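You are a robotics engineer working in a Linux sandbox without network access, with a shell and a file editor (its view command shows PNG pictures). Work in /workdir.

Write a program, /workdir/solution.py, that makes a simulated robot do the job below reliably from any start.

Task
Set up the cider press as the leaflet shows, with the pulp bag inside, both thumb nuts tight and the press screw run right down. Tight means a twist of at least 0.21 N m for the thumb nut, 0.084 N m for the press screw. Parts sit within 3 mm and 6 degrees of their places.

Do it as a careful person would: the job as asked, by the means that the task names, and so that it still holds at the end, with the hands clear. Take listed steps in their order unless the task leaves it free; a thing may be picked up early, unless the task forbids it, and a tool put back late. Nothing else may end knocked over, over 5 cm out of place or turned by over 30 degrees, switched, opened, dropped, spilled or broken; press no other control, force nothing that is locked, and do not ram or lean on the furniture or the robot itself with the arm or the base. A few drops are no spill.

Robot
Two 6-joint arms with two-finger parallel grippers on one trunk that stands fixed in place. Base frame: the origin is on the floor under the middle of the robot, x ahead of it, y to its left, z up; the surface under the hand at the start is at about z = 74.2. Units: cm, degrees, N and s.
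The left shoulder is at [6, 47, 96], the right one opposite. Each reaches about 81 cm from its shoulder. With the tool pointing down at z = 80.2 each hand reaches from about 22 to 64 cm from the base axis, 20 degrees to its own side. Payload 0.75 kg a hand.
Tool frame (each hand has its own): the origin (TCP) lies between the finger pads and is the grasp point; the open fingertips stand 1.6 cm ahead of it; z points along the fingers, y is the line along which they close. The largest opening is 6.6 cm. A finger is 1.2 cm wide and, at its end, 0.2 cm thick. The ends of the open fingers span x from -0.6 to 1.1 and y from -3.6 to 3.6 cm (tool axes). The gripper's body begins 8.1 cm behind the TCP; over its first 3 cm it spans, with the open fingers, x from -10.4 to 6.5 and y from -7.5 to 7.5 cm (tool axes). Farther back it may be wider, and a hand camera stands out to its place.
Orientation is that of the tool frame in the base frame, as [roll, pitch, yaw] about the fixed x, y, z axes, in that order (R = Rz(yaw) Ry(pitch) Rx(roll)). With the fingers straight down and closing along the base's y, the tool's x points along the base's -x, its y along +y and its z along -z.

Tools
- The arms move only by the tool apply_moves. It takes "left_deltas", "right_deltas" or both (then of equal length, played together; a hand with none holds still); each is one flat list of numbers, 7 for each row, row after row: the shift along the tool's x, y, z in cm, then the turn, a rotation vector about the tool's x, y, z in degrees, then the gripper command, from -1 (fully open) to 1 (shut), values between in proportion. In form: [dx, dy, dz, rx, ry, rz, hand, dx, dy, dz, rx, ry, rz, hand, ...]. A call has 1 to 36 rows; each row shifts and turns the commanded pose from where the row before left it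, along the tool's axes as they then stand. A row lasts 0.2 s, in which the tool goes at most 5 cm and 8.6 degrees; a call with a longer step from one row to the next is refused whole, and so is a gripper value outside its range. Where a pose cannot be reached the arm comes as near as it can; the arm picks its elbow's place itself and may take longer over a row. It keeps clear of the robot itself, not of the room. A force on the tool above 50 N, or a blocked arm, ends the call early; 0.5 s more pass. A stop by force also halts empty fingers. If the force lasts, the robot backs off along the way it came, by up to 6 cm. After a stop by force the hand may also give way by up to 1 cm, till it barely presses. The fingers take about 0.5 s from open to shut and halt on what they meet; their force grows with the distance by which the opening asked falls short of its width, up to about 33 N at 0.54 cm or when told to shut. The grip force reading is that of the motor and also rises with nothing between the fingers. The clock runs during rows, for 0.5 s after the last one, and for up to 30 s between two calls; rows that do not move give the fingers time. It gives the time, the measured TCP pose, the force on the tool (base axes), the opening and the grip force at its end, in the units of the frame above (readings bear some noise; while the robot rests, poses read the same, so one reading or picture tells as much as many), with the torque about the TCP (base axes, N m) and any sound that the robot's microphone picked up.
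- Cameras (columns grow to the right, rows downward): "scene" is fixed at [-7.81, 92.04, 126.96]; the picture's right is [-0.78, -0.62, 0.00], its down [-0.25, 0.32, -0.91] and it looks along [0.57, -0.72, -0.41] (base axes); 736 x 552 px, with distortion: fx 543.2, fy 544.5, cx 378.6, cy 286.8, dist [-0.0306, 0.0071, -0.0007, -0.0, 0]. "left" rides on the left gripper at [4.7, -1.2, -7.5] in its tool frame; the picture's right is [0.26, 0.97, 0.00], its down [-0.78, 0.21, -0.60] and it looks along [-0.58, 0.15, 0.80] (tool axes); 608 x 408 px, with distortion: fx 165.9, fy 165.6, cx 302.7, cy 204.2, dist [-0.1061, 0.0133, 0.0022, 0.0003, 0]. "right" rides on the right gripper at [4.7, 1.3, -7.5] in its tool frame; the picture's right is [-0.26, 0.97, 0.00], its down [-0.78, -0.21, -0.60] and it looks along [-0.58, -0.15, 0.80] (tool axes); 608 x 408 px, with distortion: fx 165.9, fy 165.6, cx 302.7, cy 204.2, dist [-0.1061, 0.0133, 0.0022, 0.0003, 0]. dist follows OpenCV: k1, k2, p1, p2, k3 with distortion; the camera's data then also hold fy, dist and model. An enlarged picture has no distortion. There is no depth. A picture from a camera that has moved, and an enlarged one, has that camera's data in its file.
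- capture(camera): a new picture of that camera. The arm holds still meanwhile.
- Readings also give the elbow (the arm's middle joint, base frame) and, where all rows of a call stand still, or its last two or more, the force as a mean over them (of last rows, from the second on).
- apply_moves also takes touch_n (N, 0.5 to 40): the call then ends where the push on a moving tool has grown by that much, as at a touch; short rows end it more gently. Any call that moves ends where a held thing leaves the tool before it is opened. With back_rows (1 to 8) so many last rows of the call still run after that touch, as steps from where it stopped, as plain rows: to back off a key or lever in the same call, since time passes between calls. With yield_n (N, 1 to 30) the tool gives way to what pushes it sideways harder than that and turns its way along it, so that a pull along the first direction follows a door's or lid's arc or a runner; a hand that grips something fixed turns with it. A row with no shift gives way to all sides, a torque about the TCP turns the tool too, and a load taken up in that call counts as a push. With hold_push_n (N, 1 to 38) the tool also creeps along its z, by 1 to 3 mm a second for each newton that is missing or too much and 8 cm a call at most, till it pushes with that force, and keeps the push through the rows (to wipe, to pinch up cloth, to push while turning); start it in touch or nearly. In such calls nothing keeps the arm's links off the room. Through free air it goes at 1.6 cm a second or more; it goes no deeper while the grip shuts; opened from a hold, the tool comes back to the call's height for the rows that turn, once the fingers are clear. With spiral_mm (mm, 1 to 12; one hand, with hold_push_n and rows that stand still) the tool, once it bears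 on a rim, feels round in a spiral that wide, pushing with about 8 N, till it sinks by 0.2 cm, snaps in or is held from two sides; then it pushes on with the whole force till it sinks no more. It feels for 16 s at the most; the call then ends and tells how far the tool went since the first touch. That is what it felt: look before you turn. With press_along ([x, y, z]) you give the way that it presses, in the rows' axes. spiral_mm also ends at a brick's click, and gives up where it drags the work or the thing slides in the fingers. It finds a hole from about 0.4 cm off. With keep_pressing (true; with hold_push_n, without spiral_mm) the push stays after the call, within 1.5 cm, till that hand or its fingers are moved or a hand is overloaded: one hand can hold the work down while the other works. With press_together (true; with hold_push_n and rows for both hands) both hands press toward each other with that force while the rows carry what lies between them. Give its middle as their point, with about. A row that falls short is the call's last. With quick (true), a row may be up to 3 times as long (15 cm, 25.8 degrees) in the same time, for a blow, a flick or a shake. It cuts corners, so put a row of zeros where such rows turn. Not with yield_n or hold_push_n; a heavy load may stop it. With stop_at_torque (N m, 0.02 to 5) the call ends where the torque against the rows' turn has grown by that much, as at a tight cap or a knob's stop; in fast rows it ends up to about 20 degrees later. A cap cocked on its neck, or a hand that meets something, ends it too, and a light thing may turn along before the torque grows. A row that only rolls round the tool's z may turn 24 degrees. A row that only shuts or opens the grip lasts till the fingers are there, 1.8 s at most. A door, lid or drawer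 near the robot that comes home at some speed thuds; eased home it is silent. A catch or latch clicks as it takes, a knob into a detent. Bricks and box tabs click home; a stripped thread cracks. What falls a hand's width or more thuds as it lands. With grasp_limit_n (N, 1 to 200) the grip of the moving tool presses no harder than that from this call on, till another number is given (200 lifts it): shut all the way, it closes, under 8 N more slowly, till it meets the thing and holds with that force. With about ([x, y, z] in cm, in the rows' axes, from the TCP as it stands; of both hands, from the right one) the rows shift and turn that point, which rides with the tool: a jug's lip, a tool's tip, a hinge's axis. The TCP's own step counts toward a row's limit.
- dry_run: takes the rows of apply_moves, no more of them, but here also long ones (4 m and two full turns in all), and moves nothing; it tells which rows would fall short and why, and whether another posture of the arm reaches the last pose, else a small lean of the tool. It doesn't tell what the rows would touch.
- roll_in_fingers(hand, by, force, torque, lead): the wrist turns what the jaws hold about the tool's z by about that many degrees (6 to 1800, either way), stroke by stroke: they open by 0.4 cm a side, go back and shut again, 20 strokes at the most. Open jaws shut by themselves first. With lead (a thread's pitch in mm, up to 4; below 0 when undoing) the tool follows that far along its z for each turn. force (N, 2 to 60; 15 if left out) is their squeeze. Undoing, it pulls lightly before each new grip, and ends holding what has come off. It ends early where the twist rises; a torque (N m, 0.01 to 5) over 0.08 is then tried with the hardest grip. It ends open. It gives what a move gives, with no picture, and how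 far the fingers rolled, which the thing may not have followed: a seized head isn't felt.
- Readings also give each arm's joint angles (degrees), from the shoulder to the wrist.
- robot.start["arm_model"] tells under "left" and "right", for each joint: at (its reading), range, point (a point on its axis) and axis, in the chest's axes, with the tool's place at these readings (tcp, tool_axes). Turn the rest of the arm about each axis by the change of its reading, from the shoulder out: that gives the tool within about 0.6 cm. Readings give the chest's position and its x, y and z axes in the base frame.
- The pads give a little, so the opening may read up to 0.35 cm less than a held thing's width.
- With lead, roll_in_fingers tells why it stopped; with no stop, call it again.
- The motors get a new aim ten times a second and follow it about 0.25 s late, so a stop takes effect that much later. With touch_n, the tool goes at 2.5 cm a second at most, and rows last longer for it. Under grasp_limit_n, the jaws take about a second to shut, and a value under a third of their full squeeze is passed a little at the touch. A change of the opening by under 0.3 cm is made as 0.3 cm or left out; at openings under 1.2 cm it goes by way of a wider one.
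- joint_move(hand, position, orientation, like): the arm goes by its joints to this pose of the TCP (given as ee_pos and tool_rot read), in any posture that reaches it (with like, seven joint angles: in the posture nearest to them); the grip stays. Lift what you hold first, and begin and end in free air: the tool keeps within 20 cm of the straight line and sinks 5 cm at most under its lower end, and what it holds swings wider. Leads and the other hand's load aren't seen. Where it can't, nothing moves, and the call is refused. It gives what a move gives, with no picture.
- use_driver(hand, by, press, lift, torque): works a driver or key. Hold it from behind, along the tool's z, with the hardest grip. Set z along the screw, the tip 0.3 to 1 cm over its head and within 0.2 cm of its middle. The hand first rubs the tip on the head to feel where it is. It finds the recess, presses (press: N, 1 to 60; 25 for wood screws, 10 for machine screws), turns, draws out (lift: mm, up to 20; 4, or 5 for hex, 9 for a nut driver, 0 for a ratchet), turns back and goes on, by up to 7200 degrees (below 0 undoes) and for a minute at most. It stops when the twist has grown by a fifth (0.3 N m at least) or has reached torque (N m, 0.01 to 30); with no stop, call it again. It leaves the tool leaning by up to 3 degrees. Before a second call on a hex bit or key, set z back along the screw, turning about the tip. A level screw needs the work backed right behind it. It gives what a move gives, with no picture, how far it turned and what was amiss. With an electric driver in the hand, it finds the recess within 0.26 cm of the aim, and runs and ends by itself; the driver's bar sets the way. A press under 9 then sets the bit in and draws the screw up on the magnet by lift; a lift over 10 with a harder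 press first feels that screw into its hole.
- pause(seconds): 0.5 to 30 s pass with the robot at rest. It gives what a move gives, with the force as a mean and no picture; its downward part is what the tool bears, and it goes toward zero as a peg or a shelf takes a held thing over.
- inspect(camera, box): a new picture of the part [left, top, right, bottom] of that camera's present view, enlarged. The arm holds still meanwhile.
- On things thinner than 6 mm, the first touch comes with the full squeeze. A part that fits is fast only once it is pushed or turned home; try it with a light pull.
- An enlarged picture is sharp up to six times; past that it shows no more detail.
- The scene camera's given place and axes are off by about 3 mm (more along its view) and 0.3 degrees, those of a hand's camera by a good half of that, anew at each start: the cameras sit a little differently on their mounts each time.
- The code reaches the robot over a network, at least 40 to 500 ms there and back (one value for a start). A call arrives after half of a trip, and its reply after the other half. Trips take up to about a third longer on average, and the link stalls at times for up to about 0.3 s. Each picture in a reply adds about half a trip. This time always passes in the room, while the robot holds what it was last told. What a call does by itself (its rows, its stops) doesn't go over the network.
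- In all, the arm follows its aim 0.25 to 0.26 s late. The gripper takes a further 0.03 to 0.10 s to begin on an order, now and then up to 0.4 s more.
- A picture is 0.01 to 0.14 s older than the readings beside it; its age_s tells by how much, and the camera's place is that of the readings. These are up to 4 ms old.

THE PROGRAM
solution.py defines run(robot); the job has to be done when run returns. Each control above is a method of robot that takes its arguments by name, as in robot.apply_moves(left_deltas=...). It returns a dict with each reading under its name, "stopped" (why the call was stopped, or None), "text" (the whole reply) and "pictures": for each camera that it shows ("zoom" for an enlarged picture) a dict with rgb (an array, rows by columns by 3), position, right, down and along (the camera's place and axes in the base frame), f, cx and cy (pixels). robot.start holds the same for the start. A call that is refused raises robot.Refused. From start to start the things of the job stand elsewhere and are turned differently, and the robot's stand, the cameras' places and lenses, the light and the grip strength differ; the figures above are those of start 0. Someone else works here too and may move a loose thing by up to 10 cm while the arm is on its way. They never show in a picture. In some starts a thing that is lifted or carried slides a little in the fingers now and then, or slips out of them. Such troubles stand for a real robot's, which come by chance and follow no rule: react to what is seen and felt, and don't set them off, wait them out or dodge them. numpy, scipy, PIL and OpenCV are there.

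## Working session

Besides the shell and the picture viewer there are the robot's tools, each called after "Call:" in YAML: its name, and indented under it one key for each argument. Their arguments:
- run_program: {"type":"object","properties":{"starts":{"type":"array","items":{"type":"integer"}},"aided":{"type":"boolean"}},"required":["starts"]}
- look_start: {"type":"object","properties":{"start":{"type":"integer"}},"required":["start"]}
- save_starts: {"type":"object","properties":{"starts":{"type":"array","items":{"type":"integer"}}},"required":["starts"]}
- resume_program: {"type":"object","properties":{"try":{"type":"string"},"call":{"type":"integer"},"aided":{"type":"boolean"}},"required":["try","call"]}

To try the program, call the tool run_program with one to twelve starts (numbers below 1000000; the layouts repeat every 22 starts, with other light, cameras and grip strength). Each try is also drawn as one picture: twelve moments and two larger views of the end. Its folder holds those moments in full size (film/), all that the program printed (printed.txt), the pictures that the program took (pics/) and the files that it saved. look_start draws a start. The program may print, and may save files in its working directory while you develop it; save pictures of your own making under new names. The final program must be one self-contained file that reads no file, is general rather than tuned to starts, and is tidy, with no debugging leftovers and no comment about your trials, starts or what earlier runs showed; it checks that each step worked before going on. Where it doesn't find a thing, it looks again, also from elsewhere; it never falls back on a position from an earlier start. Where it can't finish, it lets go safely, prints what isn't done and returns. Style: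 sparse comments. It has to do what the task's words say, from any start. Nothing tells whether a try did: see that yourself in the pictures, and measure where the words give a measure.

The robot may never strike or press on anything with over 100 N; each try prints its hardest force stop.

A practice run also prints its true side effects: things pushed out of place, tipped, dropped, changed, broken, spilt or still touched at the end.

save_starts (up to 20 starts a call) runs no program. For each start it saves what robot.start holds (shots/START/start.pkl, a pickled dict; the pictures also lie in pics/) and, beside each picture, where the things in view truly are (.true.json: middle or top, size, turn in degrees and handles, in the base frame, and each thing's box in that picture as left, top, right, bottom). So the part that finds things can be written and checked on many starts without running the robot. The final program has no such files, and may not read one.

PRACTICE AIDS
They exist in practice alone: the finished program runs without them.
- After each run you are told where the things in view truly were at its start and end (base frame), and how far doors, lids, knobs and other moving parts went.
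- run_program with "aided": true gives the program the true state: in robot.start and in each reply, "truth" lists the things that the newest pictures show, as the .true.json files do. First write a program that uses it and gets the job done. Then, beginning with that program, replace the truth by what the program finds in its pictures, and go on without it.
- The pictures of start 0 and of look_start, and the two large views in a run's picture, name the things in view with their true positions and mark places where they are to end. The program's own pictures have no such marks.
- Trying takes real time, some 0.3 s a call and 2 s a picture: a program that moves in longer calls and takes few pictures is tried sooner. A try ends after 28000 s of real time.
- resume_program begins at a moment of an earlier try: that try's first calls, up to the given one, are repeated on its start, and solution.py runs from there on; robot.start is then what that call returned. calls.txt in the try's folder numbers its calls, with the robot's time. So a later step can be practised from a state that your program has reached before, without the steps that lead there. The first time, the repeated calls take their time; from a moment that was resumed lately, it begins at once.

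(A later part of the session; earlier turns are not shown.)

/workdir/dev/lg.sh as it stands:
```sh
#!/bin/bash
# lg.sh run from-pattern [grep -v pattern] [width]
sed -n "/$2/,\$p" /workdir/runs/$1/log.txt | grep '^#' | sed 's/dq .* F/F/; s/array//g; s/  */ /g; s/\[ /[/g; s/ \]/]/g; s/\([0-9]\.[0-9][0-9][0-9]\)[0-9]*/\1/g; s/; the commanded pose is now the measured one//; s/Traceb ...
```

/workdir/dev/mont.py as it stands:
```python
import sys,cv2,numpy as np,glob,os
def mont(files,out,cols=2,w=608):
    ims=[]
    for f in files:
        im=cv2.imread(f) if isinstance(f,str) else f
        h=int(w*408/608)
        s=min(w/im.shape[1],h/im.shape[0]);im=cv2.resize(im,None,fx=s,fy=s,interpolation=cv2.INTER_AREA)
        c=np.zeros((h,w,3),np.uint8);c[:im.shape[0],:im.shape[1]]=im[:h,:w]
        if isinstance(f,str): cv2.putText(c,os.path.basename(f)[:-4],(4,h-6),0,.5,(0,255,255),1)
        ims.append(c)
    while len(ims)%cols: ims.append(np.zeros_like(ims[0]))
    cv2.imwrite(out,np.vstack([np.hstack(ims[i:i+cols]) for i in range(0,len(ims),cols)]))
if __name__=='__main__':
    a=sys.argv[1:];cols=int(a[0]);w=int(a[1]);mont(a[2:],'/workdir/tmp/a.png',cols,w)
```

Call:
run_program:
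  starts: [0,1,3,4,5,6,9,11]
  aided: true

```text
start 0: the program ran to its end; ended at 2442 s after 1455 calls; force stops 0; side effects: cp stave2 on the floor; picture: runs/021_start0/film.png
truly, at the start (base frame, cm): press base middle [60.3, 6.2, 83.4], turned -91.0 degrees; oak stave middle [37.2, -3.8, 80.8], turned -89.0 degrees; oak stave middle [37.3, -9.1, 80.8], turned -89.0 degrees; oak stave middle [37.4, -14.3, 80.8], turned -89.0 degrees; oak stave middle [37.5, -19.6, 80.8], turned -89.0 degrees; oak stave middle [37.7, -24.9, 80.8], turned -89.0 degrees; oak stave middle [44.7, -3.6, 80.8], turned -89.0 degrees; oak stave middle [44.8, -8.9, 80.8], turned -89.0 degrees; oak stave middle [44.9, -14.2, 80.8], turned -89.0 degrees; oak stave middle [45.1, -19.4, 80.8], turned -89.0 degrees; oak stave middle [45.2, -24.7, 80.8], turned -89.0 degrees; top hoop middle [60.3, 52.0, 75.1], turned 32.0 degrees; pulp bag middle [66.6, 29.7, 80.0], turned -49.0 degrees; pressing plate middle [50.4, 32.7, 75.6], turned 7.0 degrees; crossbeam middle [41.3, 33.7, 75.1], turned -88.0 degrees; thumb nut middle [42.4, 10.6, 74.9], turned 137.0 degrees
truly, at the end (base frame, cm): press base middle [43.7, 18.3, 83.4], turned -81.0 degrees; oak stave middle [40.7, 14.7, 82.3], turned -45.0 degrees; oak stave middle [-5.8, 93.1, 0.7], turned -2.0 degrees; oak stave middle [45.2, 23.5, 82.3], turned -9.0 degrees; oak stave middle [49.5, 19.2, 82.3], turned -81.0 degrees; oak stave middle [46.8, 13.8, 82.3], turned -153.0 degrees; oak stave middle [43.6, 13.3, 82.3], turned 171.0 degrees; oak stave middle [39.3, 17.6, 82.3], turned 99.0 degrees; oak stave middle [42.1, 23.0, 82.3], turned 28.0 degrees; oak stave middle [48.1, 22.1, 82.3], turned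 -45.0 degrees; oak stave middle [49.0, 16.1, 82.3], turned -117.0 degrees; top hoop middle [44.4, 18.5, 87.4], turned -72.0 degrees; pulp bag middle [44.4, 18.4, 82.5], turned -66.0 degrees; pressing plate middle [44.4, 18.4, 87.8], turned -13.0 degrees; crossbeam middle [44.4, 18.3, 90.6], turned -81.0 degrees; thumb nut middle [42.7, 29.1, 91.8], turned -148.0 degrees
the stave does not go in.
the left hand does not get down to the stave.
the stave does not go in.
the left arm was stopped.

start 1: the program ran to its end; ended at 1363 s after 671 calls; force stops 0; side effects: cp stave2 on the floor; picture: runs/021_start1/film.png
truly, at the start (base frame, cm): press base middle [52.5, 7.9, 82.4], turned -89.0 degrees; oak stave middle [33.3, -12.5, 79.9], turned -98.0 degrees; oak stave middle [32.6, -17.7, 79.9], turned -98.0 degrees; oak stave middle [31.9, -22.8, 79.9], turned -98.0 degrees; oak stave middle [31.2, -28.0, 79.9], turned -98.0 degrees; oak stave middle [30.5, -33.1, 79.9], turned -98.0 degrees; oak stave middle [40.7, -13.5, 79.9], turned -98.0 degrees; oak stave middle [40.0, -18.7, 79.9], turned -98.0 degrees; oak stave middle [39.3, -23.8, 79.9], turned -98.0 degrees; oak stave middle [38.6, -29.0, 79.9], turned -98.0 degrees; oak stave middle [37.9, -34.1, 79.9], turned -98.0 degrees; top hoop middle [53.6, 55.7, 74.3], turned 44.0 degrees; pulp bag middle [58.7, 27.2, 79.1], turned -85.0 degrees; pressing plate middle [47.2, 32.5, 74.7], turned 85.0 degrees; crossbeam middle [33.4, 32.3, 74.3], turned 102.0 degrees; thumb nut middle [32.3, 14.9, 74.1], turned -19.0 degrees
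truly, at the end (base frame, cm): press base middle [38.0, 10.1, 82.4], turned -123.0 degrees; oak stave middle [33.3, -12.5, 79.9], turned -98.0 degrees; oak stave middle [60.8, -47.0, -0.1], turned -129.0 degrees; oak stave middle [42.6, 12.9, 81.4], turned -51.0 degrees; oak stave middle [42.9, 7.0, 81.4], turned -123.0 degrees; oak stave middle [37.4, 4.8, 81.4], turned 165.0 degrees; oak stave middle [40.7, -13.5, 79.9], turned -98.0 degrees; oak stave middle [39.9, -18.7, 79.9], turned -98.0 degrees; oak stave middle [40.0, 14.6, 81.4], turned 166.0 degrees; oak stave middle [43.7, 10.0, 81.4], turned -87.0 degrees; oak stave middle [43.6, 3.2, 77.6], turned -29.0 degrees; top hoop middle [53.6, 55.7, 74.3], turned 44.0 degrees; pulp bag middle [58.7, 27.2, 79.1], turned -85.0 degrees; pressing plate middle [47.2, 32.5, 74.7], turned 85.0 degrees; crossbeam middle [33.4, 32.3, 74.3], turned 102.0 degrees; thumb nut middle [38.8, 39.1, 74.1], turned 21.0 degrees
no clear way for the right arm.
the rack is not where it was.
the right arm was stopped.
the right arm was stopped.
the right arm was stopped.
the stave slipped from the right hand.
the right arm was stopped.
the right arm was stopped.
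the stave slipped from the right hand.
the right arm was stopped.
FAILED s6

start 3: the program ran to its end; ended at 2397 s after 1446 calls; force stops 0; side effects: none; picture: runs/021_start3/film.png
truly, at the start (base frame, cm): press base middle [54.2, -3.7, 84.6], turned -90.0 degrees; oak stave middle [30.3, -25.0, 81.9], turned -91.0 degrees; oak stave middle [30.2, -30.6, 81.9], turned -91.0 degrees; oak stave middle [30.0, -36.1, 81.9], turned -91.0 degrees; oak stave middle [29.9, -41.7, 81.9], turned -91.0 degrees; oak stave middle [29.7, -47.3, 81.9], turned -91.0 degrees; oak stave middle [38.3, -25.2, 81.9], turned -91.0 degrees; oak stave middle [38.1, -30.8, 81.9], turned -91.0 degrees; oak stave middle [38.0, -36.3, 81.9], turned -91.0 degrees; oak stave middle [37.9, -41.9, 81.9], turned -91.0 degrees; oak stave middle [37.7, -47.5, 81.9], turned -91.0 degrees; top hoop middle [50.4, 35.6, 75.9], turned 144.0 degrees; pulp bag middle [58.9, 18.1, 81.0], turned -170.0 degrees; pressing plate middle [44.5, 19.7, 76.3], turned 173.0 degrees; crossbeam middle [33.9, 24.2, 75.9], turned -86.0 degrees; thumb nut middle [36.7, 4.1, 75.6], turned -29.0 degrees
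truly, at the end (base frame, cm): press base middle [38.8, 13.4, 84.6], turned -115.0 degrees; oak stave middle [34.2, 12.0, 83.5], turned 100.0 degrees; oak stave middle [37.0, 17.7, 83.5], turned 29.0 degrees; oak stave middle [43.3, 16.9, 83.5], turned -43.0 degrees; oak stave middle [44.5, 10.7, 83.5], turned -115.0 degrees; oak stave middle [38.9, 6.8, 83.5], turned -8.0 degrees; oak stave middle [35.7, 9.0, 83.5], turned 137.0 degrees; oak stave middle [34.7, 15.3, 83.5], turned 65.0 degrees; oak stave middle [40.2, 18.3, 83.5], turned 173.0 degrees; oak stave middle [44.9, 14.0, 83.5], turned -79.0 degrees; oak stave middle [42.2, 8.2, 83.5], turned -151.0 degrees; top hoop middle [39.7, 12.6, 89.2], turned 106.0 degrees; pulp bag middle [39.6, 12.8, 83.6], turned -44.0 degrees; pressing plate middle [39.6, 12.9, 89.3], turned 158.0 degrees; crossbeam middle [39.6, 13.1, 92.2], turned -115.0 degrees; thumb nut middle [44.4, 23.4, 93.5], turned 141.0 degrees
the base is not where it was.
the stave slipped from the left hand.
the right arm was stopped.
the stave does not go in.

start 4: the program ran to its end; ended at 1991 s after 1199 calls; force stops 34, the hardest at 65 N; side effects: cp bag is still touched; picture: runs/021_start4/film.png
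truly, at the start (base frame, cm): press base middle [46.7, -2.8, 84.7], turned -91.0 degrees; oak stave middle [26.7, -26.6, 82.0], turned -85.0 degrees; oak stave middle [27.2, -32.4, 82.0], turned -85.0 degrees; oak stave middle [27.7, -38.1, 82.0], turned -85.0 degrees; oak stave middle [28.2, -43.8, 82.0], turned -85.0 degrees; oak stave middle [28.7, -49.5, 82.0], turned -85.0 degrees; oak stave middle [34.9, -26.0, 82.0], turned -85.0 degrees; oak stave middle [35.4, -31.7, 82.0], turned -85.0 degrees; oak stave middle [35.8, -37.4, 82.0], turned -85.0 degrees; oak stave middle [36.3, -43.1, 82.0], turned -85.0 degrees; oak stave middle [36.8, -48.8, 82.0], turned -85.0 degrees; top hoop middle [46.6, 34.9, 75.8], turned 5.0 degrees; pulp bag middle [59.6, 17.7, 81.1], turned -82.0 degrees; pressing plate middle [45.3, 19.5, 76.3], turned -93.0 degrees; crossbeam middle [33.1, 30.6, 75.8], turned 85.0 degrees; thumb nut middle [31.0, 4.8, 75.5], turned -114.0 degrees
truly, at the end (base frame, cm): press base middle [35.8, 12.5, 84.7], turned -102.0 degrees; oak stave middle [31.4, 10.1, 83.6], turned 114.0 degrees; oak stave middle [34.8, 15.4, 80.2], turned 70.0 degrees; oak stave middle [39.2, 16.9, 83.6], turned -30.0 degrees; oak stave middle [41.8, 11.2, 83.6], turned -103.0 degrees; oak stave middle [37.0, 7.1, 83.6], turned 6.0 degrees; oak stave middle [33.7, 7.5, 83.6], turned -30.0 degrees; oak stave middle [31.0, 13.6, 83.6], turned -103.0 degrees; oak stave middle [36.0, 18.0, 83.6], turned 6.0 degrees; oak stave middle [41.8, 14.3, 83.7], turned -66.0 degrees; oak stave middle [40.3, 8.2, 83.6], turned -139.0 degrees; top hoop middle [40.6, 11.2, 86.2], turned 31.0 degrees; pulp bag middle [36.6, 11.6, 98.9], turned -102.0 degrees; pressing plate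 middle [52.8, 49.8, 76.3], turned -72.0 degrees; crossbeam middle [33.6, 39.6, 75.8], turned 85.0 degrees; thumb nut middle [41.7, 46.8, 75.5], turned -53.0 degrees
the nut is not where it was.
the base does not come within reach.
the stave is not in its seat.
the stave is not where it was.
the stave is not where it was.
the left arm was stopped.
the left arm was stopped.
the left arm was stopped.
the bag does not go in.
FAILED bag

start 5: the program ran to its end; ended at 2479 s after 1334 calls; force stops 2, the hardest at 50 N; side effects: none; picture: runs/021_start5/film.png
truly, at the start (base frame, cm): press base middle [42.0, 2.3, 83.1], turned -95.0 degrees; oak stave middle [26.6, -23.2, 80.4], turned -77.0 degrees; oak stave middle [27.9, -28.6, 80.4], turned -77.0 degrees; oak stave middle [29.1, -34.0, 80.4], turned -77.0 degrees; oak stave middle [30.4, -39.4, 80.4], turned -77.0 degrees; oak stave middle [31.6, -44.7, 80.4], turned -77.0 degrees; oak stave middle [34.3, -21.4, 80.4], turned -77.0 degrees; oak stave middle [35.6, -26.8, 80.4], turned -77.0 degrees; oak stave middle [36.8, -32.2, 80.4], turned -77.0 degrees; oak stave middle [38.1, -37.6, 80.4], turned -77.0 degrees; oak stave middle [39.3, -43.0, 80.4], turned -77.0 degrees; top hoop middle [44.8, 45.0, 74.4], turned -153.0 degrees; pulp bag middle [54.1, 25.0, 79.6], turned -54.0 degrees; pressing plate middle [39.8, 23.9, 74.9], turned -113.0 degrees; crossbeam middle [28.0, 36.8, 74.4], turned 92.0 degrees; thumb nut middle [27.8, 9.9, 74.2], turned -16.0 degrees
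truly, at the end (base frame, cm): press base middle [34.6, 11.7, 83.1], turned -96.0 degrees; oak stave middle [40.1, 14.4, 82.0], turned -60.0 degrees; oak stave middle [45.2, -3.0, 74.0], turned -179.0 degrees; oak stave middle [33.1, 6.7, 82.0], turned -24.0 degrees; oak stave middle [30.0, 12.2, 82.0], turned -96.0 degrees; oak stave middle [34.2, 17.0, 82.0], turned 12.0 degrees; oak stave middle [37.6, 16.6, 82.0], turned -24.0 degrees; oak stave middle [40.7, 11.1, 82.0], turned -96.0 degrees; oak stave middle [36.5, 6.3, 82.0], turned -168.0 degrees; oak stave middle [30.7, 8.9, 82.0], turned -60.0 degrees; oak stave middle [31.3, 15.3, 82.0], turned 48.0 degrees; top hoop middle [41.9, 54.0, 74.4], turned -122.0 degrees; pulp bag middle [35.4, 11.7, 82.1], turned -88.0 degrees; pressing plate middle [35.5, 11.4, 87.7], turned -95.0 degrees; crossbeam middle [35.5, 11.7, 90.6], turned -96.0 degrees; thumb nut middle [36.5, 22.9, 91.9], turned 29.0 degrees
the right arm was stopped.
the base is not where it was.

start 6: the program ran to its end; ended at 717 s after 360 calls; force stops 0; side effects: none; picture: runs/021_start6/film.png
truly, at the start (base frame, cm): press base middle [51.4, 2.2, 82.7], turned -104.0 degrees; oak stave middle [35.1, -22.6, 80.1], turned -97.0 degrees; oak stave middle [34.4, -27.8, 80.1], turned -97.0 degrees; oak stave middle [33.7, -32.9, 80.1], turned -97.0 degrees; oak stave middle [33.0, -38.1, 80.1], turned -97.0 degrees; oak stave middle [32.4, -43.3, 80.1], turned -97.0 degrees; oak stave middle [42.5, -23.6, 80.1], turned -97.0 degrees; oak stave middle [41.8, -28.7, 80.1], turned -97.0 degrees; oak stave middle [41.1, -33.9, 80.1], turned -97.0 degrees; oak stave middle [40.4, -39.1, 80.1], turned -97.0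 degrees; oak stave middle [39.8, -44.3, 80.1], turned -97.0 degrees; top hoop middle [54.2, 41.3, 74.5], turned 59.0 degrees; pulp bag middle [56.0, 26.7, 79.3], turned -90.0 degrees; pressing plate middle [38.8, 37.8, 74.9], turned 94.0 degrees; crossbeam middle [28.5, 31.9, 74.5], turned -86.0 degrees; thumb nut middle [34.3, 13.6, 74.3], turned -140.0 degrees
truly, at the end (base frame, cm): press base middle [37.4, 12.4, 82.7], turned -107.0 degrees; oak stave middle [35.1, -22.6, 80.1], turned -98.0 degrees; oak stave middle [34.4, -27.8, 80.1], turned -98.0 degrees; oak stave middle [33.7, -32.9, 80.1], turned -98.0 degrees; oak stave middle [33.0, -38.1, 80.1], turned -98.0 degrees; oak stave middle [38.2, 7.1, 81.6], turned -179.0 degrees; oak stave middle [42.5, -23.6, 80.1], turned -98.0 degrees; oak stave middle [41.8, -28.7, 80.1], turned -98.0 degrees; oak stave middle [41.1, -33.9, 80.1], turned -98.0 degrees; oak stave middle [40.4, -39.1, 80.1], turned -98.0 degrees; oak stave middle [44.5, 8.1, 77.8], turned 156.0 degrees; top hoop middle [54.2, 41.3, 74.5], turned 59.0 degrees; pulp bag middle [56.0, 26.7, 79.3], turned -90.0 degrees; pressing plate middle [38.8, 37.8, 74.9], turned 94.0 degrees; crossbeam middle [28.5, 31.9, 74.5], turned -86.0 degrees; thumb nut middle [35.8, 48.0, 74.3], turned -102.0 degrees
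the right arm was stopped.
the stave is not in its seat.
the stave is not where it was.
the stave is not where it was.
no clear way for the left arm.
FAILED s1

start 9: the program ran to its end; ended at 1986 s after 1151 calls; force stops 0; side effects: none; picture: runs/021_start9/film.png
truly, at the start (base frame, cm): press base middle [49.8, -1.4, 82.5], turned 92.0 degrees; oak stave middle [36.9, -26.0, 79.9], turned -100.0 degrees; oak stave middle [35.9, -31.2, 79.9], turned -100.0 degrees; oak stave middle [35.0, -36.4, 79.9], turned -100.0 degrees; oak stave middle [34.0, -41.6, 79.9], turned -100.0 degrees; oak stave middle [33.1, -46.8, 79.9], turned -100.0 degrees; oak stave middle [44.3, -27.4, 79.9], turned -100.0 degrees; oak stave middle [43.3, -32.6, 79.9], turned -100.0 degrees; oak stave middle [42.4, -37.8, 79.9], turned -100.0 degrees; oak stave middle [41.5, -43.0, 79.9], turned -100.0 degrees; oak stave middle [40.5, -48.2, 79.9], turned -100.0 degrees; top hoop middle [56.1, 41.1, 74.2], turned 13.0 degrees; pulp bag middle [55.5, 21.8, 79.1], turned -63.0 degrees; pressing plate middle [43.1, 24.7, 74.6], turned 96.0 degrees; crossbeam middle [29.9, 30.6, 74.2], turned -104.0 degrees; thumb nut middle [43.7, 15.3, 74.0], turned -44.0 degrees
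truly, at the end (base frame, cm): press base middle [37.3, 9.3, 82.5], turned 67.0 degrees; oak stave middle [31.5, 8.4, 81.4], turned 103.0 degrees; oak stave middle [34.0, 14.0, 81.4], turned 30.0 degrees; oak stave middle [39.9, 13.5, 81.4], turned -41.0 degrees; oak stave middle [41.4, 7.6, 81.4], turned -114.0 degrees; oak stave middle [36.2, 4.4, 81.4], turned 175.0 degrees; oak stave middle [33.2, 5.7, 81.4], turned 139.0 degrees; oak stave middle [31.9, 11.7, 81.4], turned -113.0 degrees; oak stave middle [37.1, 14.7, 81.4], turned -6.0 degrees; oak stave middle [41.7, 10.8, 81.4], turned -77.0 degrees; oak stave middle [39.3, 5.2, 81.4], turned -149.0 degrees; top hoop middle [36.6, 9.4, 86.5], turned 39.0 degrees; pulp bag middle [36.6, 9.7, 81.6], turned -77.0 degrees; pressing plate middle [36.7, 9.5, 86.9], turned 55.0 degrees; crossbeam middle [36.7, 9.6, 89.7], turned -113.0 degrees; thumb nut middle [40.9, 19.6, 90.9], turned -32.0 degrees
the plate slipped from the left hand.
the left arm was stopped.
the plate is not where it was.
the screw slipped from the right hand.
no hand can get at the screw.
no hand can get at the screw.
no hand can get at the screw.
FAILED screw

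start 11: the program ran to its end; ended at 2141 s after 1233 calls; force stops 0; side effects: none; picture: runs/021_start11/film.png
truly, at the start (base frame, cm): press base middle [51.3, 2.7, 83.5], turned -82.0 degrees; oak stave middle [31.8, -19.9, 80.9], turned -82.0 degrees; oak stave middle [32.5, -25.3, 80.9], turned -82.0 degrees; oak stave middle [33.2, -30.7, 80.9], turned -82.0 degrees; oak stave middle [33.9, -36.1, 80.9], turned -82.0 degrees; oak stave middle [34.6, -41.5, 80.9], turned -82.0 degrees; oak stave middle [39.5, -18.9, 80.9], turned -82.0 degrees; oak stave middle [40.2, -24.3, 80.9], turned -82.0 degrees; oak stave middle [40.9, -29.7, 80.9], turned -82.0 degrees; oak stave middle [41.6, -35.1, 80.9], turned -82.0 degrees; oak stave middle [42.3, -40.4, 80.9], turned -82.0 degrees; top hoop middle [52.8, 41.9, 75.0], turned 38.0 degrees; pulp bag middle [56.8, 25.1, 80.1], turned 139.0 degrees; pressing plate middle [31.7, 15.5, 75.5], turned -14.0 degrees; crossbeam middle [36.6, 46.7, 75.0], turned 87.0 degrees; thumb nut middle [29.3, -0.3, 74.8], turned -78.0 degrees
truly, at the end (base frame, cm): press base middle [33.2, 14.2, 83.5], turned -72.0 degrees; oak stave middle [30.8, 10.1, 82.5], turned 144.0 degrees; oak stave middle [28.9, 16.0, 82.5], turned 72.0 degrees; oak stave middle [26.1, 24.3, 76.9], turned -115.0 degrees; oak stave middle [39.0, 16.1, 82.5], turned -72.0 degrees; oak stave middle [37.0, 10.1, 82.5], turned -144.0 degrees; oak stave middle [33.9, 9.1, 82.5], turned -1.0 degrees; oak stave middle [28.9, 12.8, 82.5], turned -72.0 degrees; oak stave middle [30.7, 18.8, 82.5], turned 36.0 degrees; oak stave middle [37.0, 18.8, 82.5], turned -36.0 degrees; oak stave middle [39.0, 12.9, 82.5], turned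 -109.0 degrees; top hoop middle [34.0, 14.5, 87.7], turned -38.0 degrees; pulp bag middle [33.9, 14.2, 82.6], turned 107.0 degrees; pressing plate middle [34.1, 14.8, 88.1], turned -55.0 degrees; crossbeam middle [33.9, 14.5, 91.0], turned -72.0 degrees; thumb nut middle [37.4, 3.8, 92.3], turned -139.0 degrees
```

```bash
cd /workdir; for n in 0 1 3 4 5 6 9 11; do echo "== $n"; grep -E "MISHAP|STAGE| slid | tap | search " runs/021_start$n/log.txt | sed 's/STAGE \([a-z0-9]*\) True cpu [0-9]*/[\1]/; s/Trouble//; s/  */ /g; s/\([0-9]\.[0-9][0-9]\)[0-9]*/\1/g; s/fit_stave:[0-9]*>mount:[0-9]*>//' | awk '{ if ($3 ~ /^\[/) printf "%s%s ", $3, $1; else printf "\n%s\n", substr($0,1,200)}' | grep -v '^$'; echo; done
```

```text
== 0
[cal]#34 [kit]#75 [tow]#281 
#343 t574 tap stave 0.25 [-2.6 1.1 0.2]
[s0]#344 [s1]#425 
#453 t758 slid stave 0.56 0.82 [ 0.07 -0.17 1.13 1.08 2.66 -0.32]
[s2]#466 
#496 t837 slid stave 0.57 0.85 [ 0.09 -0.16 1.05 1.22 2.68 0.34]
[s3]#506 [s4]#593 
#636 t1064 slid stave 0.43 0.83 [-0.83 0.25 -0.09 -1.89 -2.07 -2.53]
#653 t1088 slid stave 0.48 0.83 [-0.5 0.19 -0.01 -1.45 -1.18 -1.64]
#710 t1166 MISHAP ('the stave does not go in') lower:1646 
[s5]#745 
#757 t1244 MISHAP ('the left hand does not get down to the stave') fetch:1777>pick:1575 
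#812 t1342 tap stave 0.05 [ 2.9 -2.6 8.6]
[s6]#813 
#842 t1404 slid stave 0.60 0.76 [ 0.12 0.03 0.42 -2.24 0.5 -8.45]
#889 t1466 slid stave 0.61 0.77 [ -2.09 0.41 0.45 -1.86 -11.28 0.61]
#913 t1498 slid stave 0.56 0.79 [-1.24 -0.31 -0.08 1.3 -6.3 3.29]
#923 t1517 MISHAP ('the stave does not go in') lower:1646 
[s7]#959 [s8]#1011 [s9]#1069 
#1083 t1785 slid hoop 0.58 0.87 [ 0.18 -0.09 -0.21 2.33 -0.42 0.16]
[hoop]#1093 
#1103 t1817 MISHAP ('the left arm was stopped') mount:1944>lower:1621>travel:1234 best -0.0; start [65. 31. 88.] plate 4.2/3.3 room 17 [-13. 51. 42. -7. 77. 4.]; end [ 44. 19. 101.] hoop 2.3/2.3 room 
#1149 t1897 tap bag -0.10 [-2.2 2.2 11.8]
[bag]#1150 [plate]#1176 [beam]#1201 [nut0]#1275 [nut1]#1352 [screw]#1454 [end]#1455 

== 1
[cal]#34 
#75 t158 MISHAP ('no clear way for the right arm') find_kit:1419>pick_out:1339>confirm:1312>close_view:1306>travel:1231 best -0.8; start [ 26. -35. 107.] stave 20.3/8.1 room 34 [ 31. -24. 111. 0. 92. 
[kit]#102 [tow]#178 
#181 t353 MISHAP ('the rack is not where it was') fetch:1777>pick:1570>sight:1559 
#185 t364 search rack 0 [ 20.15 -52.88 74.77] [0. 0. 1.]
#262 t514 tap stave 0.42 [-2.1 3.4 -0.5]
[s0]#263 
#307 t608 slid stave 0.52 0.67 [ -2.62 -0.27 0.64 1.42 -14.75 -3.26]
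#312 t618 slid stave 0.54 0.69 [ -5.09 0.3 -0.62 -1.23 -26.63 -0.75]
#331 t653 tap stave -0.40 [-0.5 1. 1.5]
[s1]#332 
#346 t695 MISHAP ('the right arm was stopped') fetch:1762>hand_over:1696>travel:1234 best -0.1; start [ 30. -28. 83.] rack 2.1/2.1 room 31 [ 28. -7. 131. -0. -1. 65.]; end [24. -4. 99.] stave 5.5/3.2 
#417 t822 tap stave 0.27 [0.2 0.5 7.1]
[s2]#418 [s3]#483 
#545 t1059 tap stave 0.19 [-1.1 1.2 9.2]
[s4]#546 
#560 t1099 MISHAP ('the right arm was stopped') fetch:1762>hand_over:1696>travel:1234 best -0.1; start [ 38. -24. 83.] rack 1.9/1.9 room 40 [ 30. -0. 126. 19. -0. 44.]; end [24. -4. 99.] stave 5.4/3.2
#563 t1111 MISHAP ('the right arm was stopped') recover:2060>free_hands:2057>shift_part:1753>set_down:1649>lower:1621>travel:1234 best 0.0; start [ 26. -35. 107.] stave 18.4/8.3 room 34 [ -3. -3. 133.
#588 t1163 MISHAP Dropped('the stave slipped from the right hand') fetch:1762>hand_over:1696>travel:1233>_follow:2167>follow:842>call:800 
#599 t1187 search stave 1.51 [ 48.06 -31.14 73.64] [-0.01 1. -0. ]
[s5]#643 
#647 t1288 MISHAP ('the right arm was stopped') fetch:1777>pick:1569>travel:1234 best -0.0; start [ 31. -22. 89.] stave 2.4/2.4 room 24 [ 15. -2. 146. 23. 1. -72.]; end [ 31. -22. 82.] stave 1.6/1.6 r
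#662 t1332 MISHAP ('the right arm was stopped') fetch:1762>hand_over:1696>travel:1234 best -0.1; start [ 32. -18. 83.] rack 1.9/1.9 room 39 [ 37. -6. 128. -11. -0. 66.]; end [24. -4. 99.] stave 5.5/3.
#665 t1343 MISHAP Dropped('the stave slipped from the right hand') recover:2060>free_hands:2057>shift_part:1753>set_down:1649>lower:1621>travel:1233>_follow:2167>follow:842>call:800 
#671 t1363 MISHAP ('the right arm was stopped') fetch:1777>pick:1569>travel:1234 best -0.0; start [ 39. -23. 89.] stave 2.2/2.2 room 34 [ 7. 11. 128. 19. 1. -72.]; end [ 39. -23. 82.] stave 1.6/1.6 ro
#671 t1363 STAGE s6 False cpu 91

== 3
[cal]#34 [kit]#73 [tow]#209 [s0]#261 [s1]#315 [s2]#365 
#420 t676 tap stave 0.06 [0.5 0.7 7.2]
[s3]#421 
#486 t790 tap stave -0.00 [-0.3 -0.2 6.3]
[s4]#487 
#531 t862 slid stave 0.53 0.75 [ -8.88 0.65 -0.62 -3.83 -38.21 -0.49]
#534 t870 MISHAP ('the base is not where it was') lower:1626>check_hold:1596 
#544 t893 search base 1.52 [39.16 12.43 77.76] [-0. -0. 1.]
#545 t903 MISHAP Dropped('the stave slipped from the left hand') recover:2060>free_hands:2057>shift_part:1753>set_down:1649>lower:1621>travel:1233>_follow:2167>follow:842>call:800 
#555 t922 search stave 1.45 [53.75 11.78 77.91] [-0.08 -0.95 0.31]
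[s5]#614 
#629 t1065 MISHAP ('the right arm was stopped') fetch:1762>hand_over:1696>travel:1234 best -0.1; start [ 29. -31. 85.] rack 2.1/2.1 room 32 [ 26. -6. 131. 11. -1. 63.]; end [ 24. -4. 100.] stave 4.4/3
[s6]#707 
#763 t1276 tap stave 0.03 [ 0.4 -0.2 9.2]
[s7]#764 
#824 t1387 tap stave 0.09 [-0.3 1.7 -1.2]
[s8]#825 
#880 t1475 slid stave 0.58 0.64 [ 1.34 -0.13 -0.94 0.95 5.05 2.38]
#884 t1481 slid stave 0.55 0.65 [-1.88 0.33 1.54 -3.31 -5.62 -5.22]
#895 t1497 slid stave 0.61 0.74 [ 2.48 0.19 -1.92 0.58 12.49 4.33]
#909 t1516 slid stave 0.61 0.71 [ 4.04 0.05 -6.26 -0.44 33.99 0.36]
#916 t1527 slid stave 0.56 0.84 [-0.38 -0.22 1.12 0.24 -0.48 -1.14]
#929 t1546 slid stave 0.49 0.79 [ -1.79 -0.34 3.48 1.44 -17.05 -0.44]
#949 t1574 MISHAP ('the stave does not go in') lower:1646 
#954 t1588 slid stave 0.56 0.80 [-0.13 0.47 1.11 -3.53 -1.94 -0.98]
[s9]#1015 [hoop]#1061 [bag]#1089 [plate]#1111 [beam]#1134 [nut0]#1234 [nut1]#1335 
#1353 t2253 slid screw 0.51 0.88 [-0.68 0.25 0.34 -4.64 -6.96 5.61]
[screw]#1445 [end]#1446 

== 4
[cal]#34 [kit]#71 
#101 t179 MISHAP ('the nut is not where it was') make_room:1922>shift_part:1752>pick:1570>sight:1559 
#110 t198 search nut 1.75 [ 39.2 -16.3 75.43] [-0.01 0. 1. ]
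#355 t556 MISHAP ('the base does not come within reach') make_room:1923>tow:1895 
[tow]#356 
#411 t644 slid stave 0.54 0.85 [-0.65 0.44 0.54 -1.4 -1.9 1.83]
[s0]#422 
#454 t721 slid stave 0.60 0.90 [ 0.53 0.22 0.45 -1.5 4.02 -2.23]
[s1]#473 [s2]#522 
#579 t925 tap stave 0.22 [ 0.8 1.5 10. ]
[s3]#580 
#599 t978 slid stave 0.59 0.75 [ 1.03 -0.06 0.68 2.52 -5.84 0.6 ]
#630 t1023 tap stave -0.59 [ 0. -0.2 1.6]
#631 t1025 MISHAP ('the stave is not in its seat') fit_stave:1959>mount:1952 
#639 t1040 MISHAP ('the stave is not where it was') fetch:1777>pick:1572>sight:1559 
#648 t1057 search stave 1.52 [28.21 22.2 74.83] [ 0. 1. -0.]
#650 t1070 MISHAP ('the stave is not where it was') fetch:1774>shift_part:1752>pick:1570>sight:1559 
#657 t1085 search stave 1.49 [27.34 22.57 74.84] [0. 1. 0.]
[s4]#725 
#767 t1268 slid stave 0.54 0.85 [ 1.24 -0.19 0.2 -0.1 8.46 -5.31]
[s5]#779 
#809 t1353 slid stave 0.54 0.82 [ 0.59 -0.11 0.68 0.11 4.21 -1.57]
[s6]#821 [s7]#874 
#929 t1560 tap stave 0.26 [-2.2 2.7 0.1]
[s8]#930 
#990 t1658 tap stave 0.21 [-1.1 0.6 8.9]
[s9]#991 
#1029 t1720 tap hoop -0.49 [-0.2 -0.5 1.5]
[hoop]#1030 
#1040 t1736 MISHAP ('the left arm was stopped') mount:1944>lower:1621>travel:1234 best 0.0; start [59. 17. 89.] hoop 5.3/2.6 room 17 [-30. 50. 44. 5. 82. -3.]; end [ 36. 12. 104.] hoop 2.4/2.4 room 51
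#1043 t1743 MISHAP ('the left arm was stopped') recover:2060>free_hands:2050>park:1239>travel:1234 best -0.3; start [54. 20. 92.] base 3.1/3.1 room 9 [-30. 51. 35. 5. 105. -3.]; end [ 26. 35. 109.] ho
#1046 t1749 MISHAP ('the left arm was stopped') recover:2060>free_hands:2050>park:1239>travel:1234 best -0.3; start [51. 26. 95.] base 2.4/2.4 room 4 [-25. 51. 37. 4. 120. -5.]; end [ 26. 35. 109.] ho
#1052 t1759 slid bag 0.31 0.79 [-1.8 -0.45 0.38 1.98 -8.71 -0.44]
#1199 t1991 MISHAP ('the bag does not go in') mount:1944>lower:1646 
#1199 t1991 STAGE bag False cpu 140

== 5
[cal]#34 [kit]#79 [tow]#182 
#240 t442 tap stave 0.29 [ 0.4 -0.9 5.9]
[s0]#241 
#298 t549 tap stave 0.25 [-0.7 -0.6 11.2]
[s1]#299 [s2]#349 
#394 t723 slid stave 0.61 0.66 [ 0.57 -0.09 -0.28 0.53 2.25 0.26]
#404 t739 slid stave 0.61 0.66 [ 1.65 -0.09 -1. 0.41 9.27 0.01]
#408 t745 slid stave 0.55 0.89 [ 1.44 0.64 -0.72 -3.96 8.46 -0.84]
[s3]#429 [s4]#484 
#515 t940 slid stave 0.61 0.79 [-1.35 0.48 0.53 -2.86 -5.93 -1.8 ]
#526 t958 slid stave 0.60 0.91 [ 1.3 -0.11 0.18 1.33 9.07 1.92]
[s5]#540 [s6]#590 
#632 t1158 slid stave 0.56 0.92 [-0.02 0.28 0.64 -1.88 2.29 -3.59]
[s7]#648 
#664 t1224 MISHAP ('the right arm was stopped') fetch:1762>hand_over:1696>travel:1234 best -0.1; start [ 25. -23. 84.] rack 2.1/1.9 room 35 [ 36. -4. 131. 22. -1. 51.]; end [24. -4. 99.] stave 5.5/3.2
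[s8]#753 
#807 t1471 tap stave 0.06 [-0.3 0.2 9.4]
[s9]#808 
#853 t1555 tap hoop 0.07 [ 1.6 -2.1 10.5]
[hoop]#854 
#881 t1607 tap bag -0.15 [-2. 1.7 12. ]
[bag]#882 
#898 t1638 slid plate 0.55 0.76 [ 0.25 -0.08 -0.35 2.54 8.09 -2.35]
#909 t1660 slid plate 0.50 0.75 [ 0.18 -0.1 0.11 3.83 9.56 -2.72]
#918 t1677 slid plate 0.54 0.83 [ 0.16 0.02 0.07 -2.41 7.83 -0.91]
#931 t1703 slid plate 0.53 0.60 [-0.29 0.28 0.05 -4.71 -4.09 6.13]
#935 t1712 slid plate 0.48 0.49 [ -0.71 0.3 -0.17 -6.52 -15.52 -0.63]
#943 t1727 slid plate 0.43 0.53 [ -1.06 0.19 -0.04 -5.38 -18.91 -1. ]
#947 t1738 slid plate 0.56 0.66 [ 0.25 -0.17 0.17 4.83 -1.51 0.03]
#960 t1762 MISHAP ('the base is not where it was') mount:1944>lower:1626>check_hold:1596 
#969 t1782 search base 1.35 [34.79 11.39 76.64] [0. 0. 1.]
#972 t1793 slid plate 0.58 0.89 [ -0.59 0.01 -0.1 0.21 -13.36 1.89]
#998 t1834 slid plate 0.60 0.81 [-0. 0.03 0.43 -0.85 -0.6 -0.42]
[plate]#1011 [beam]#1036 [nut0]#1142 [nut1]#1238 [screw]#1333 [end]#1334 

== 6
[cal]#34 [kit]#71 [tow]#159 
#163 t322 MISHAP ('the right arm was stopped') fetch:1777>pick:1569>travel:1234 best 0.0; start [ 32. -47. 89.] stave 1.9/1.9 room 22 [-38. 16. 130. -26. 1. -80.]; end [ 32. -48. 82.] stave 1.5/1.5 ro
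#211 t433 tap stave 0.18 [-2.4 1.2 5.1]
[s0]#212 
#330 t635 tap stave -0.50 [-0.7 0.7 0.6]
#331 t637 MISHAP ('the stave is not in its seat') fit_stave:1959>mount:1952 
#339 t659 MISHAP ('the stave is not where it was') fetch:1777>pick:1572>sight:1559 
#348 t682 search stave 1.41 [44.17 8.69 77.78] [ 0.48 0.87 -0.02]
#351 t696 MISHAP ('the stave is not where it was') fetch:1777>pick:1570>sight:1559 
#360 t716 search stave 1.57 [44.44 8.63 77.55] [-0.04 1. -0.01]
#360 t716 MISHAP ('no clear way for the left arm') fetch:1774>shift_part:1752>pick:1569>travel:1231 best -0.8; start [52. 16. 98.] stave 10.1/10.1 room 6 [-25. 49. 33. -30. 99. 64.]; end [43. 6. 85.] 
#360 t716 STAGE s1 False cpu 55

== 9
[cal]#34 [kit]#81 
#132 t245 MISHAP Dropped('the plate slipped from the left hand') make_room:1923>tow:1873>shift_part:1752>pick:1580>glide:881>_follow:2167>follow:842>call:800 
#142 t264 search plate 1.85 [42.61 24.3 74.35] [ 0.01 -0.01 1. ]
[tow]#187 [s0]#240 [s1]#301 
#378 t647 slid stave 0.57 0.96 [ 1.11 0.48 -0.05 -2.46 7.44 -0.11]
[s2]#393 
#465 t782 tap stave 0.21 [1.1 1.1 9.2]
[s3]#466 [s4]#522 
#586 t993 tap stave 0.17 [-0.3 -0.8 10.2]
[s5]#587 
#633 t1084 tap stave 0.13 [-0.4 -0.5 6.2]
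[s6]#634 
#666 t1141 slid stave 0.59 0.87 [-0.04 -0.18 0.54 0.19 -0.71 -2.39]
#670 t1145 slid stave 0.59 0.74 [ 1.35 -0.26 -0.16 1.71 8.38 0.55]
[s7]#695 [s8]#749 [s9]#828 [hoop]#853 
#863 t1476 MISHAP ('the left arm was stopped') mount:1944>lower:1621>travel:1234 best -0.1; start [55. 22. 87.] plate 4.6/2.7 room 24 [-29. 47. 55. 4. 84. 9.]; end [ 36. 9. 100.] hoop 2.3/2.3 room 38 
#869 t1487 slid bag 0.15 0.81 [ -4.25 -0.23 -0.71 1.75 -22.48 1.96]
[bag]#901 
#903 t1546 MISHAP ('the plate is not where it was') mount:1943>fetch:1777>pick:1570>sight:1559 
#912 t1564 search plate 1.79 [40.28 29.8 74.35] [-0.01 -0.01 1. ]
[plate]#936 [beam]#963 [nut0]#1054 [nut1]#1132 
#1144 t1970 MISHAP Dropped('the screw slipped from the right hand') run_down:2000>fetch:1774>shift_part:1753>set_down:1649>lower:1621>travel:1233>_follow:2167>follow:842>call:800 
#1150 t1981 search screw 1.30 [ 67.98 -12.52 74.29] [-0.21 0.97 0.08]
#1150 t1981 MISHAP ('no hand can get at the screw') run_down:2000>fetch:1780 
#1151 t1986 MISHAP ('no hand can get at the screw') run_down:2000>fetch:1780 
#1151 t1986 MISHAP ('no hand can get at the screw') run_down:2000>fetch:1780 
#1151 t1986 STAGE screw False cpu 123

== 11
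[cal]#34 [kit]#71 [tow]#190 
#247 t426 tap stave 0.18 [ 0.3 -1. 8.5]
[s0]#248 [s1]#305 [s2]#364 [s3]#417 [s4]#465 
#508 t874 slid stave 0.52 0.89 [-0.47 0.07 -0.44 -0.03 0.67 0.36]
[s5]#521 [s6]#575 [s7]#628 
#660 t1153 slid stave 0.58 0.77 [-0.7 0.1 0.33 -0.34 -4.38 0.93]
#673 t1176 tap stave 0.06 [-0.5 1. 4. ]
[s8]#674 
#704 t1231 slid stave 0.52 0.84 [ 0.44 -0.06 0.01 -0.78 3.73 -2.25]
#774 t1323 tap stave 0.20 [-1.2 -0.5 10.8]
[s9]#775 
#813 t1389 tap hoop 0.19 [ 0.5 0.5 12.1]
[hoop]#814 
#845 t1440 tap bag -0.01 [ 1. -0.9 4.3]
[bag]#846 [plate]#869 [beam]#894 [nut0]#1001 [nut1]#1109 [screw]#1232 [end]#1233 
```

```bash
cd /workdir && grep -h "  ! " runs/021_start*/log.txt | sed 's/^#[0-9]* t[0-9]* *! //; s/[0-9.]\+/N/g' | cut -c1-260 | sort | uniq -c | sort -rn | head -20; grep -A12 '^#163 ' runs/021_start6/replies.txt | cut -c1-300 | head -16; grep -E '^#16[23] ' runs/021_start6/log.txt | cut -c1-400
```

```text
     35 apply_moves stopped in row N (left hand): the force on the tool passed its limit at N N (the readings are from after the stop); the commanded pose is now the measured one
     16 apply_moves stopped in row N (left hand): the held thing left the tool; the commanded pose is now the measured one
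     15 apply_moves stopped in row N (left hand): the force on the tool changed by as much as was asked; the commanded pose now lies on the row's line, as far along as the tool got
     12 apply_moves stopped in row N (left hand): the torque grew by the amount asked; the commanded pose is now the measured one
     10 apply_moves stopped in row N (left hand): the arm was blocked; the commanded pose is now the measured one
      9 apply_moves right hand out of reach, approached as far as the arm can: row N (row N: the arm can't take that pose from this posture; short by N cm and N degrees)
      3 apply_moves left hand out of reach, approached as far as the arm can: row N (row N: joint N at its end (N is at the shoulder); short by N cm and N degrees)
      2 apply_moves heard: thud
      1 apply_moves stopped in row N (right hand): the held thing left the tool; the commanded pose is now the measured one
      1 apply_moves right hand out of reach, approached as far as the arm can: row N (row N: the arm can't take that pose from this posture; short by N cm and N degrees) | heard: thud | stopped in row N (right hand): the held thing left the tool; the commanded pose is
      1 apply_moves left hand out of reach, approached as far as the arm can: row N (row N: the arm can't take that pose from this posture; short by N cm and N degrees)
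      1 apply_moves heard: thud, thud, thud
      1 apply_moves heard: thud, thud | stopped in row N (right hand): the held thing left the tool; the commanded pose is now the measured one
      1 apply_moves heard: thud | stopped in row N (left hand): the force on the tool passed its limit at N N (the readings are from after the stop); the commanded pose is now the measured one
#163 apply_moves real 308 cpu 31 rss 191 {'right_deltas': 36}
time: 322.4
left_ee_pos: [26.41, 15.23, 107.99]
left_tool_rot: [176.2, 0.6, 86.9]
left_wrist_force: [1.3, -2.7, 0.2]
left_moment: [0.07, 0.05, 0.07]
left_opening: 2.24
left_grasp_force: 0.1
left_joint angles: [58.7, 1.8, 0.0, 84.2, -2.8, 91.4, -34.6]
left_elbow: [9.59, 41.1, 125.8]
right_ee_pos: [38.97, -72.81, 81.84]
right_tool_rot: [-147.5, -9.2, -114.4]
right_wrist_force: [-0.8, 0.7, 1.3]
#162 t317   ob 74 r f296 stave 0.89 [ 0.07 -0.37  0.08  0.6  -0.29  0.28] TE[-0.13 -0.05  0.29] tilt 0/0 rack 0.87 [ 0.07 -0.35  0.17  0.34 -0.2   0.24]
#163 t322   ! apply_moves right hand out of reach, approached as far as the arm can: row 18 (row 18: the arm can't take that pose from this posture; short by 1.3 cm and 4.0 degrees)
#163 t322 mv r 41 [ 38.8  -73.1   81.87] err [  7.05 -25.37  -0.2 ] dq [  -1.57   13.92   -1.31 -178.86 -153.33  168.61] qerr [ -0.88 -12.52  -1.44 103.62  73.61 -95.79] F [-1.  1.  1.] out of reach
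#163 t322 MISHAP Trouble('the right arm was stopped') fit_stave:1959>mount:1943>fetch:1777>pick:1569>travel:1234 best 0.0; start [ 32. -47.  89.] stave 1.9/1.9 room 22 [-38.  16. 130. -26.   1. -80.]; end [ 32. -48.  82.] stave 1.5/1.5 room 32 [ -37.   28.  131. -130.  -73.   16.]; mid [ 32. -48.  82.] stave 1.5/1.5 room 32 minroom -11
```

```bash
cd /workdir && dev/lg.sh 021_start0 'STAGE s1 ' ' mv ' 210 | head -42
```

```text
#425 t703 STAGE s1 True cpu 52
#425 t703 fetch stave right -1.286 False
#428 t714 ob 132 r f285 stave 0.91 [0.07 -0.15 0.13 -0.3 -0.72 -0.51] TE[0.01 0.63 -0.03] tilt 0/1 rack 0.92 [0.11 -0.14 0.16 0.11 -0.21 0.03]
#430 t716 ob 133 r f313 stave 0.87 [-0.02 -0.04 0.01 -0.21 0.3 0.28] TE[0.02 0.62 -0.] tilt 0/1 rack 0.97 [0. -0.05 -0. -0.07 -0.07 0.12]
#432 t720 close_in [-0.14 -0.12 -0.03] [0.06 0.03 0.43]
#433 t720 ob 134 r f256 stave 0.94 [0. 0.04 0.02 -0.12 0.08 -0.03] TE[0.03 0.68 0.02] tilt 0/1 rack 0.96 [0.02 0.02 0.01 -0.05 -0.12 -0.07]
#435 t723 close_in [-0. 0.01 0.08] [-0.35 -0.05 -0.11]
#436 t724 grip stave 0.84 0.930
#441 t740 ob 135 l f604 stave 0.87 [0.03 0.16 0.9 -2.56 -1.22 1.44] TE[-0.15 0.85 0.92] tilt 178/3
#443 t743 close_in [-0.09 -0.07 -0.12] [0.11 -0.13 -0.09]
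#444 t743 ob 136 l f531 stave 0.86 [-0.02 0.05 0. -0.51 -0.2 0.05] TE[-0.19 0.94 0.92] tilt 178/4
#446 t746 close_in [0.04 0.01 -0.08] [-0.39 0.24 -0.01]
#447 t747 grip stave 0.84 0.930
#452 t758 ob 137 l f393 stave 0.56 [-0.19 0.02 -0.09 0.81 0.81 1.6] TE[-0.63 1.28 1.08] tilt 178/2 base 0.95 [-0.05 -0. -0. -0.02 -0.01 0.12] TE[-0.42 0.84 -0.2] tilt 0/0
#453 t758 ob 138 l f280 stave 0.82 [-0.15 -0.27 -1.11 2.42 1.58 -0.04] TE[-0.5 0.94 0.06] tilt 178/3 base 0.93 [-0.04 -0. -0. -0.02 0.04 0.05] TE[-0.4 0.84 -0.19] tilt 0/0
#453 t758 ob 139 l f280 stave 0.77 [-0.46 1.35 -0.6 6.32 1.98 2.83] TE[-0.67 1.45 0.7] tilt 178/3 base 0.93 [-0.04 -0.01 -0.02 -0.02 0.04 0.05] TE[-0.4 0.83 -0.2] tilt 0/0
#453 t758 ob 140 l f280 stave 0.60 [-0.09 -0.33 -0.6 -1.1 0.6 -2.39] TE[-0.69 1.93 0.63] tilt 178/6 base 0.95 [-0.04 -0.01 -0.01 -0. 0.07 0.03] TE[-0.38 0.83 -0.19] tilt 0/0
#453 t758 ob 141 l f280 stave 0.55 [-0.71 2.54 -0.71 11.11 4.51 6.45] TE[-0.64 1.48 0.91] tilt 178/6 base 0.91 [-0.04 -0.01 -0.01 -0.01 0.04 0.03] TE[-0.4 0.83 -0.19] tilt 0/0
#453 t758 ob 142 l f280 stave 0.67 [-0.54 0.78 0.17 2.38 0.54 2.92] TE[-1.17 3.45 1.47] tilt 178/18 base 0.95 [-0.03 -0.01 -0.03 0.03 0.06 -0.12] TE[-0.38 0.81 -0.2] tilt 0/0
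#453 t758 ob 143 l f280 stave 0.44 [-1.27 2.06 -1.25 10.56 7.17 1.5] TE[-0.77 0.41 0.76] tilt 178/14 base 0.90 [-0.04 -0. 0. -0.02 0.04 0.03] TE[-0.4 0.84 -0.19] tilt 0/0
#453 t758 ob 144 l f280 stave 0.59 [-0.4 0.03 -0.11 1.5 0.64 2.08] TE[-1.14 3.48 1.43] tilt 178/25 base 0.95 [-0.03 -0.01 -0.02 0.02 0.05 -0.08] TE[-0.38 0.82 -0.2] tilt 0/0
#453 t758 ob 145 l f280 stave 0.41 [0.53 -2.62 1.82 -12.1 -2.67 0.89] TE[0.28 -3.02 3.11] tilt 178/45 base 0.90 [-0.04 -0.01 -0.06 -0.01 0.05 0.08] TE[-0.4 0.83 -0.23] tilt 0/0
#453 t758 ob 146 l f280 stave 0.43 [-0.56 0.29 0.38 6.79 3.79 -0.45] TE[-1.27 3.96 1.9] tilt 178/39 base 0.94 [-0.04 -0.01 -0.03 0.01 0.05 -0.05] TE[-0.39 0.82 -0.21] tilt 0/0
#453 t758 ob 147 l f280 stave 0.49 [-0.26 0.92 0.01 7.19 1.81 1.6] TE[-0.09 -1.55 2.92] tilt 178/33 base 0.91 [-0.04 -0.01 -0.03 -0.02 0.05 0.07] TE[-0.39 0.84 -0.21] tilt 0/0
#453 t758 ob 148 l f280 stave 0.63 [-0.22 -1.31 -0.44 -1.83 -1.02 2.65] TE[-1.23 3.68 2.05] tilt 178/37 base 0.94 [-0.03 -0. -0.02 0.02 0.05 -0.1] TE[-0.38 0.82 -0.2] tilt 0/0
#453 t758 slid stave 0.561 0.821 [0.07 -0.17 1.13 1.08 2.66 -0.32]
#455 t765 close_in [-0.06 -0.05 0.01] [0.09 0.17 -0.26]
#456 t765 ob 149 l f423 stave 0.89 [0.02 -0.03 -0.05 -0.05 -0.11 0.05] TE[-0.51 0.88 0.01] tilt 179/0 base 0.94 [0. -0.01 0.01 -0. -0.04 0.07] TE[-0.41 0.83 -0.19] tilt 0/0
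#458 t768 close_in [0.04 -0.09 0.05] [-0.24 0.18 0.49]
#459 t770 close_in [0.11 0.04 -0.01] [-0.11 -0.4 -0.12]
#460 t771 close_in [-0.04 -0.02 0.07] [0.14 -0.11 0.13]
#461 t773 lower stave 0 1.305 2.190 [-0.01 -0.07 0. 0.08 0.07 -0.37] [0.3 1. 1.9]
#463 t776 seated stave 0.124 [-0.13 0.12 0.01 0.48 0.48 -0.12] [-0.7 2.5 9.9]
#466 t780 ob 150 l f566 stave 0.89 [0.01 -0.01 0.12 0.56 0.17 0.13] TE[-0.51 0.9 -0.05] tilt 180/1 base 0.93 [-0.02 0.02 0.05 0.07 0.03 0.05] TE[-0.41 0.83 -0.15] tilt 0/0
#466 t780 mounted stave True 0.124 [0.04 0.02 0.08] [0.51 0.05 57.29]
#466 t780 STAGE s2 True cpu 58
#466 t780 fetch stave right -1.205 False
#469 t791 ob 151 r f286 stave 0.84 [0.06 0.18 0.03 3.77 -0.26 -0.39] TE[-0.05 0.61 0.02] tilt 0/4 rack 0.96 [0.02 0.2 0.01 -0.04 -0.11 -0.46]
#471 t794 ob 152 r f307 stave 0.91 [0.01 0.36 0.01 -0.38 0.06 0.13] TE[-0.04 1.02 0.04] tilt 0/3 rack 0.73 [0.03 0.35 0. -0.1 -0.01 0.25]
#473 t797 close_in [-0.01 -0.01 -0.07] [0.2 0.12 0.07]
#474 t797 ob 153 r f256 stave 0.95 [-0. -0.05 0.03 -0.15 0.03 -0.13] TE[-0.04 0.99 0.07] tilt 0/3 rack 0.83 [0.01 -0.04 0.02 -0.07 -0.13 -0.07]
#476 t800 close_in [-0.07 -0.09 -0.07] [-0.14 -0. 0.35]
```

```bash
cd /workdir && python3 dev/mont.py 3 500 runs/021_start0/ob/0441_135.jpg runs/021_start0/ob/0444_136.jpg runs/021_start0/ob/0452_137.jpg runs/021_start0/ob/0453_138.jpg runs/021_start0/ob/0456_149.jpg runs/021_start0/ob/0466_150.jpg
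```

```text
(no output)
```

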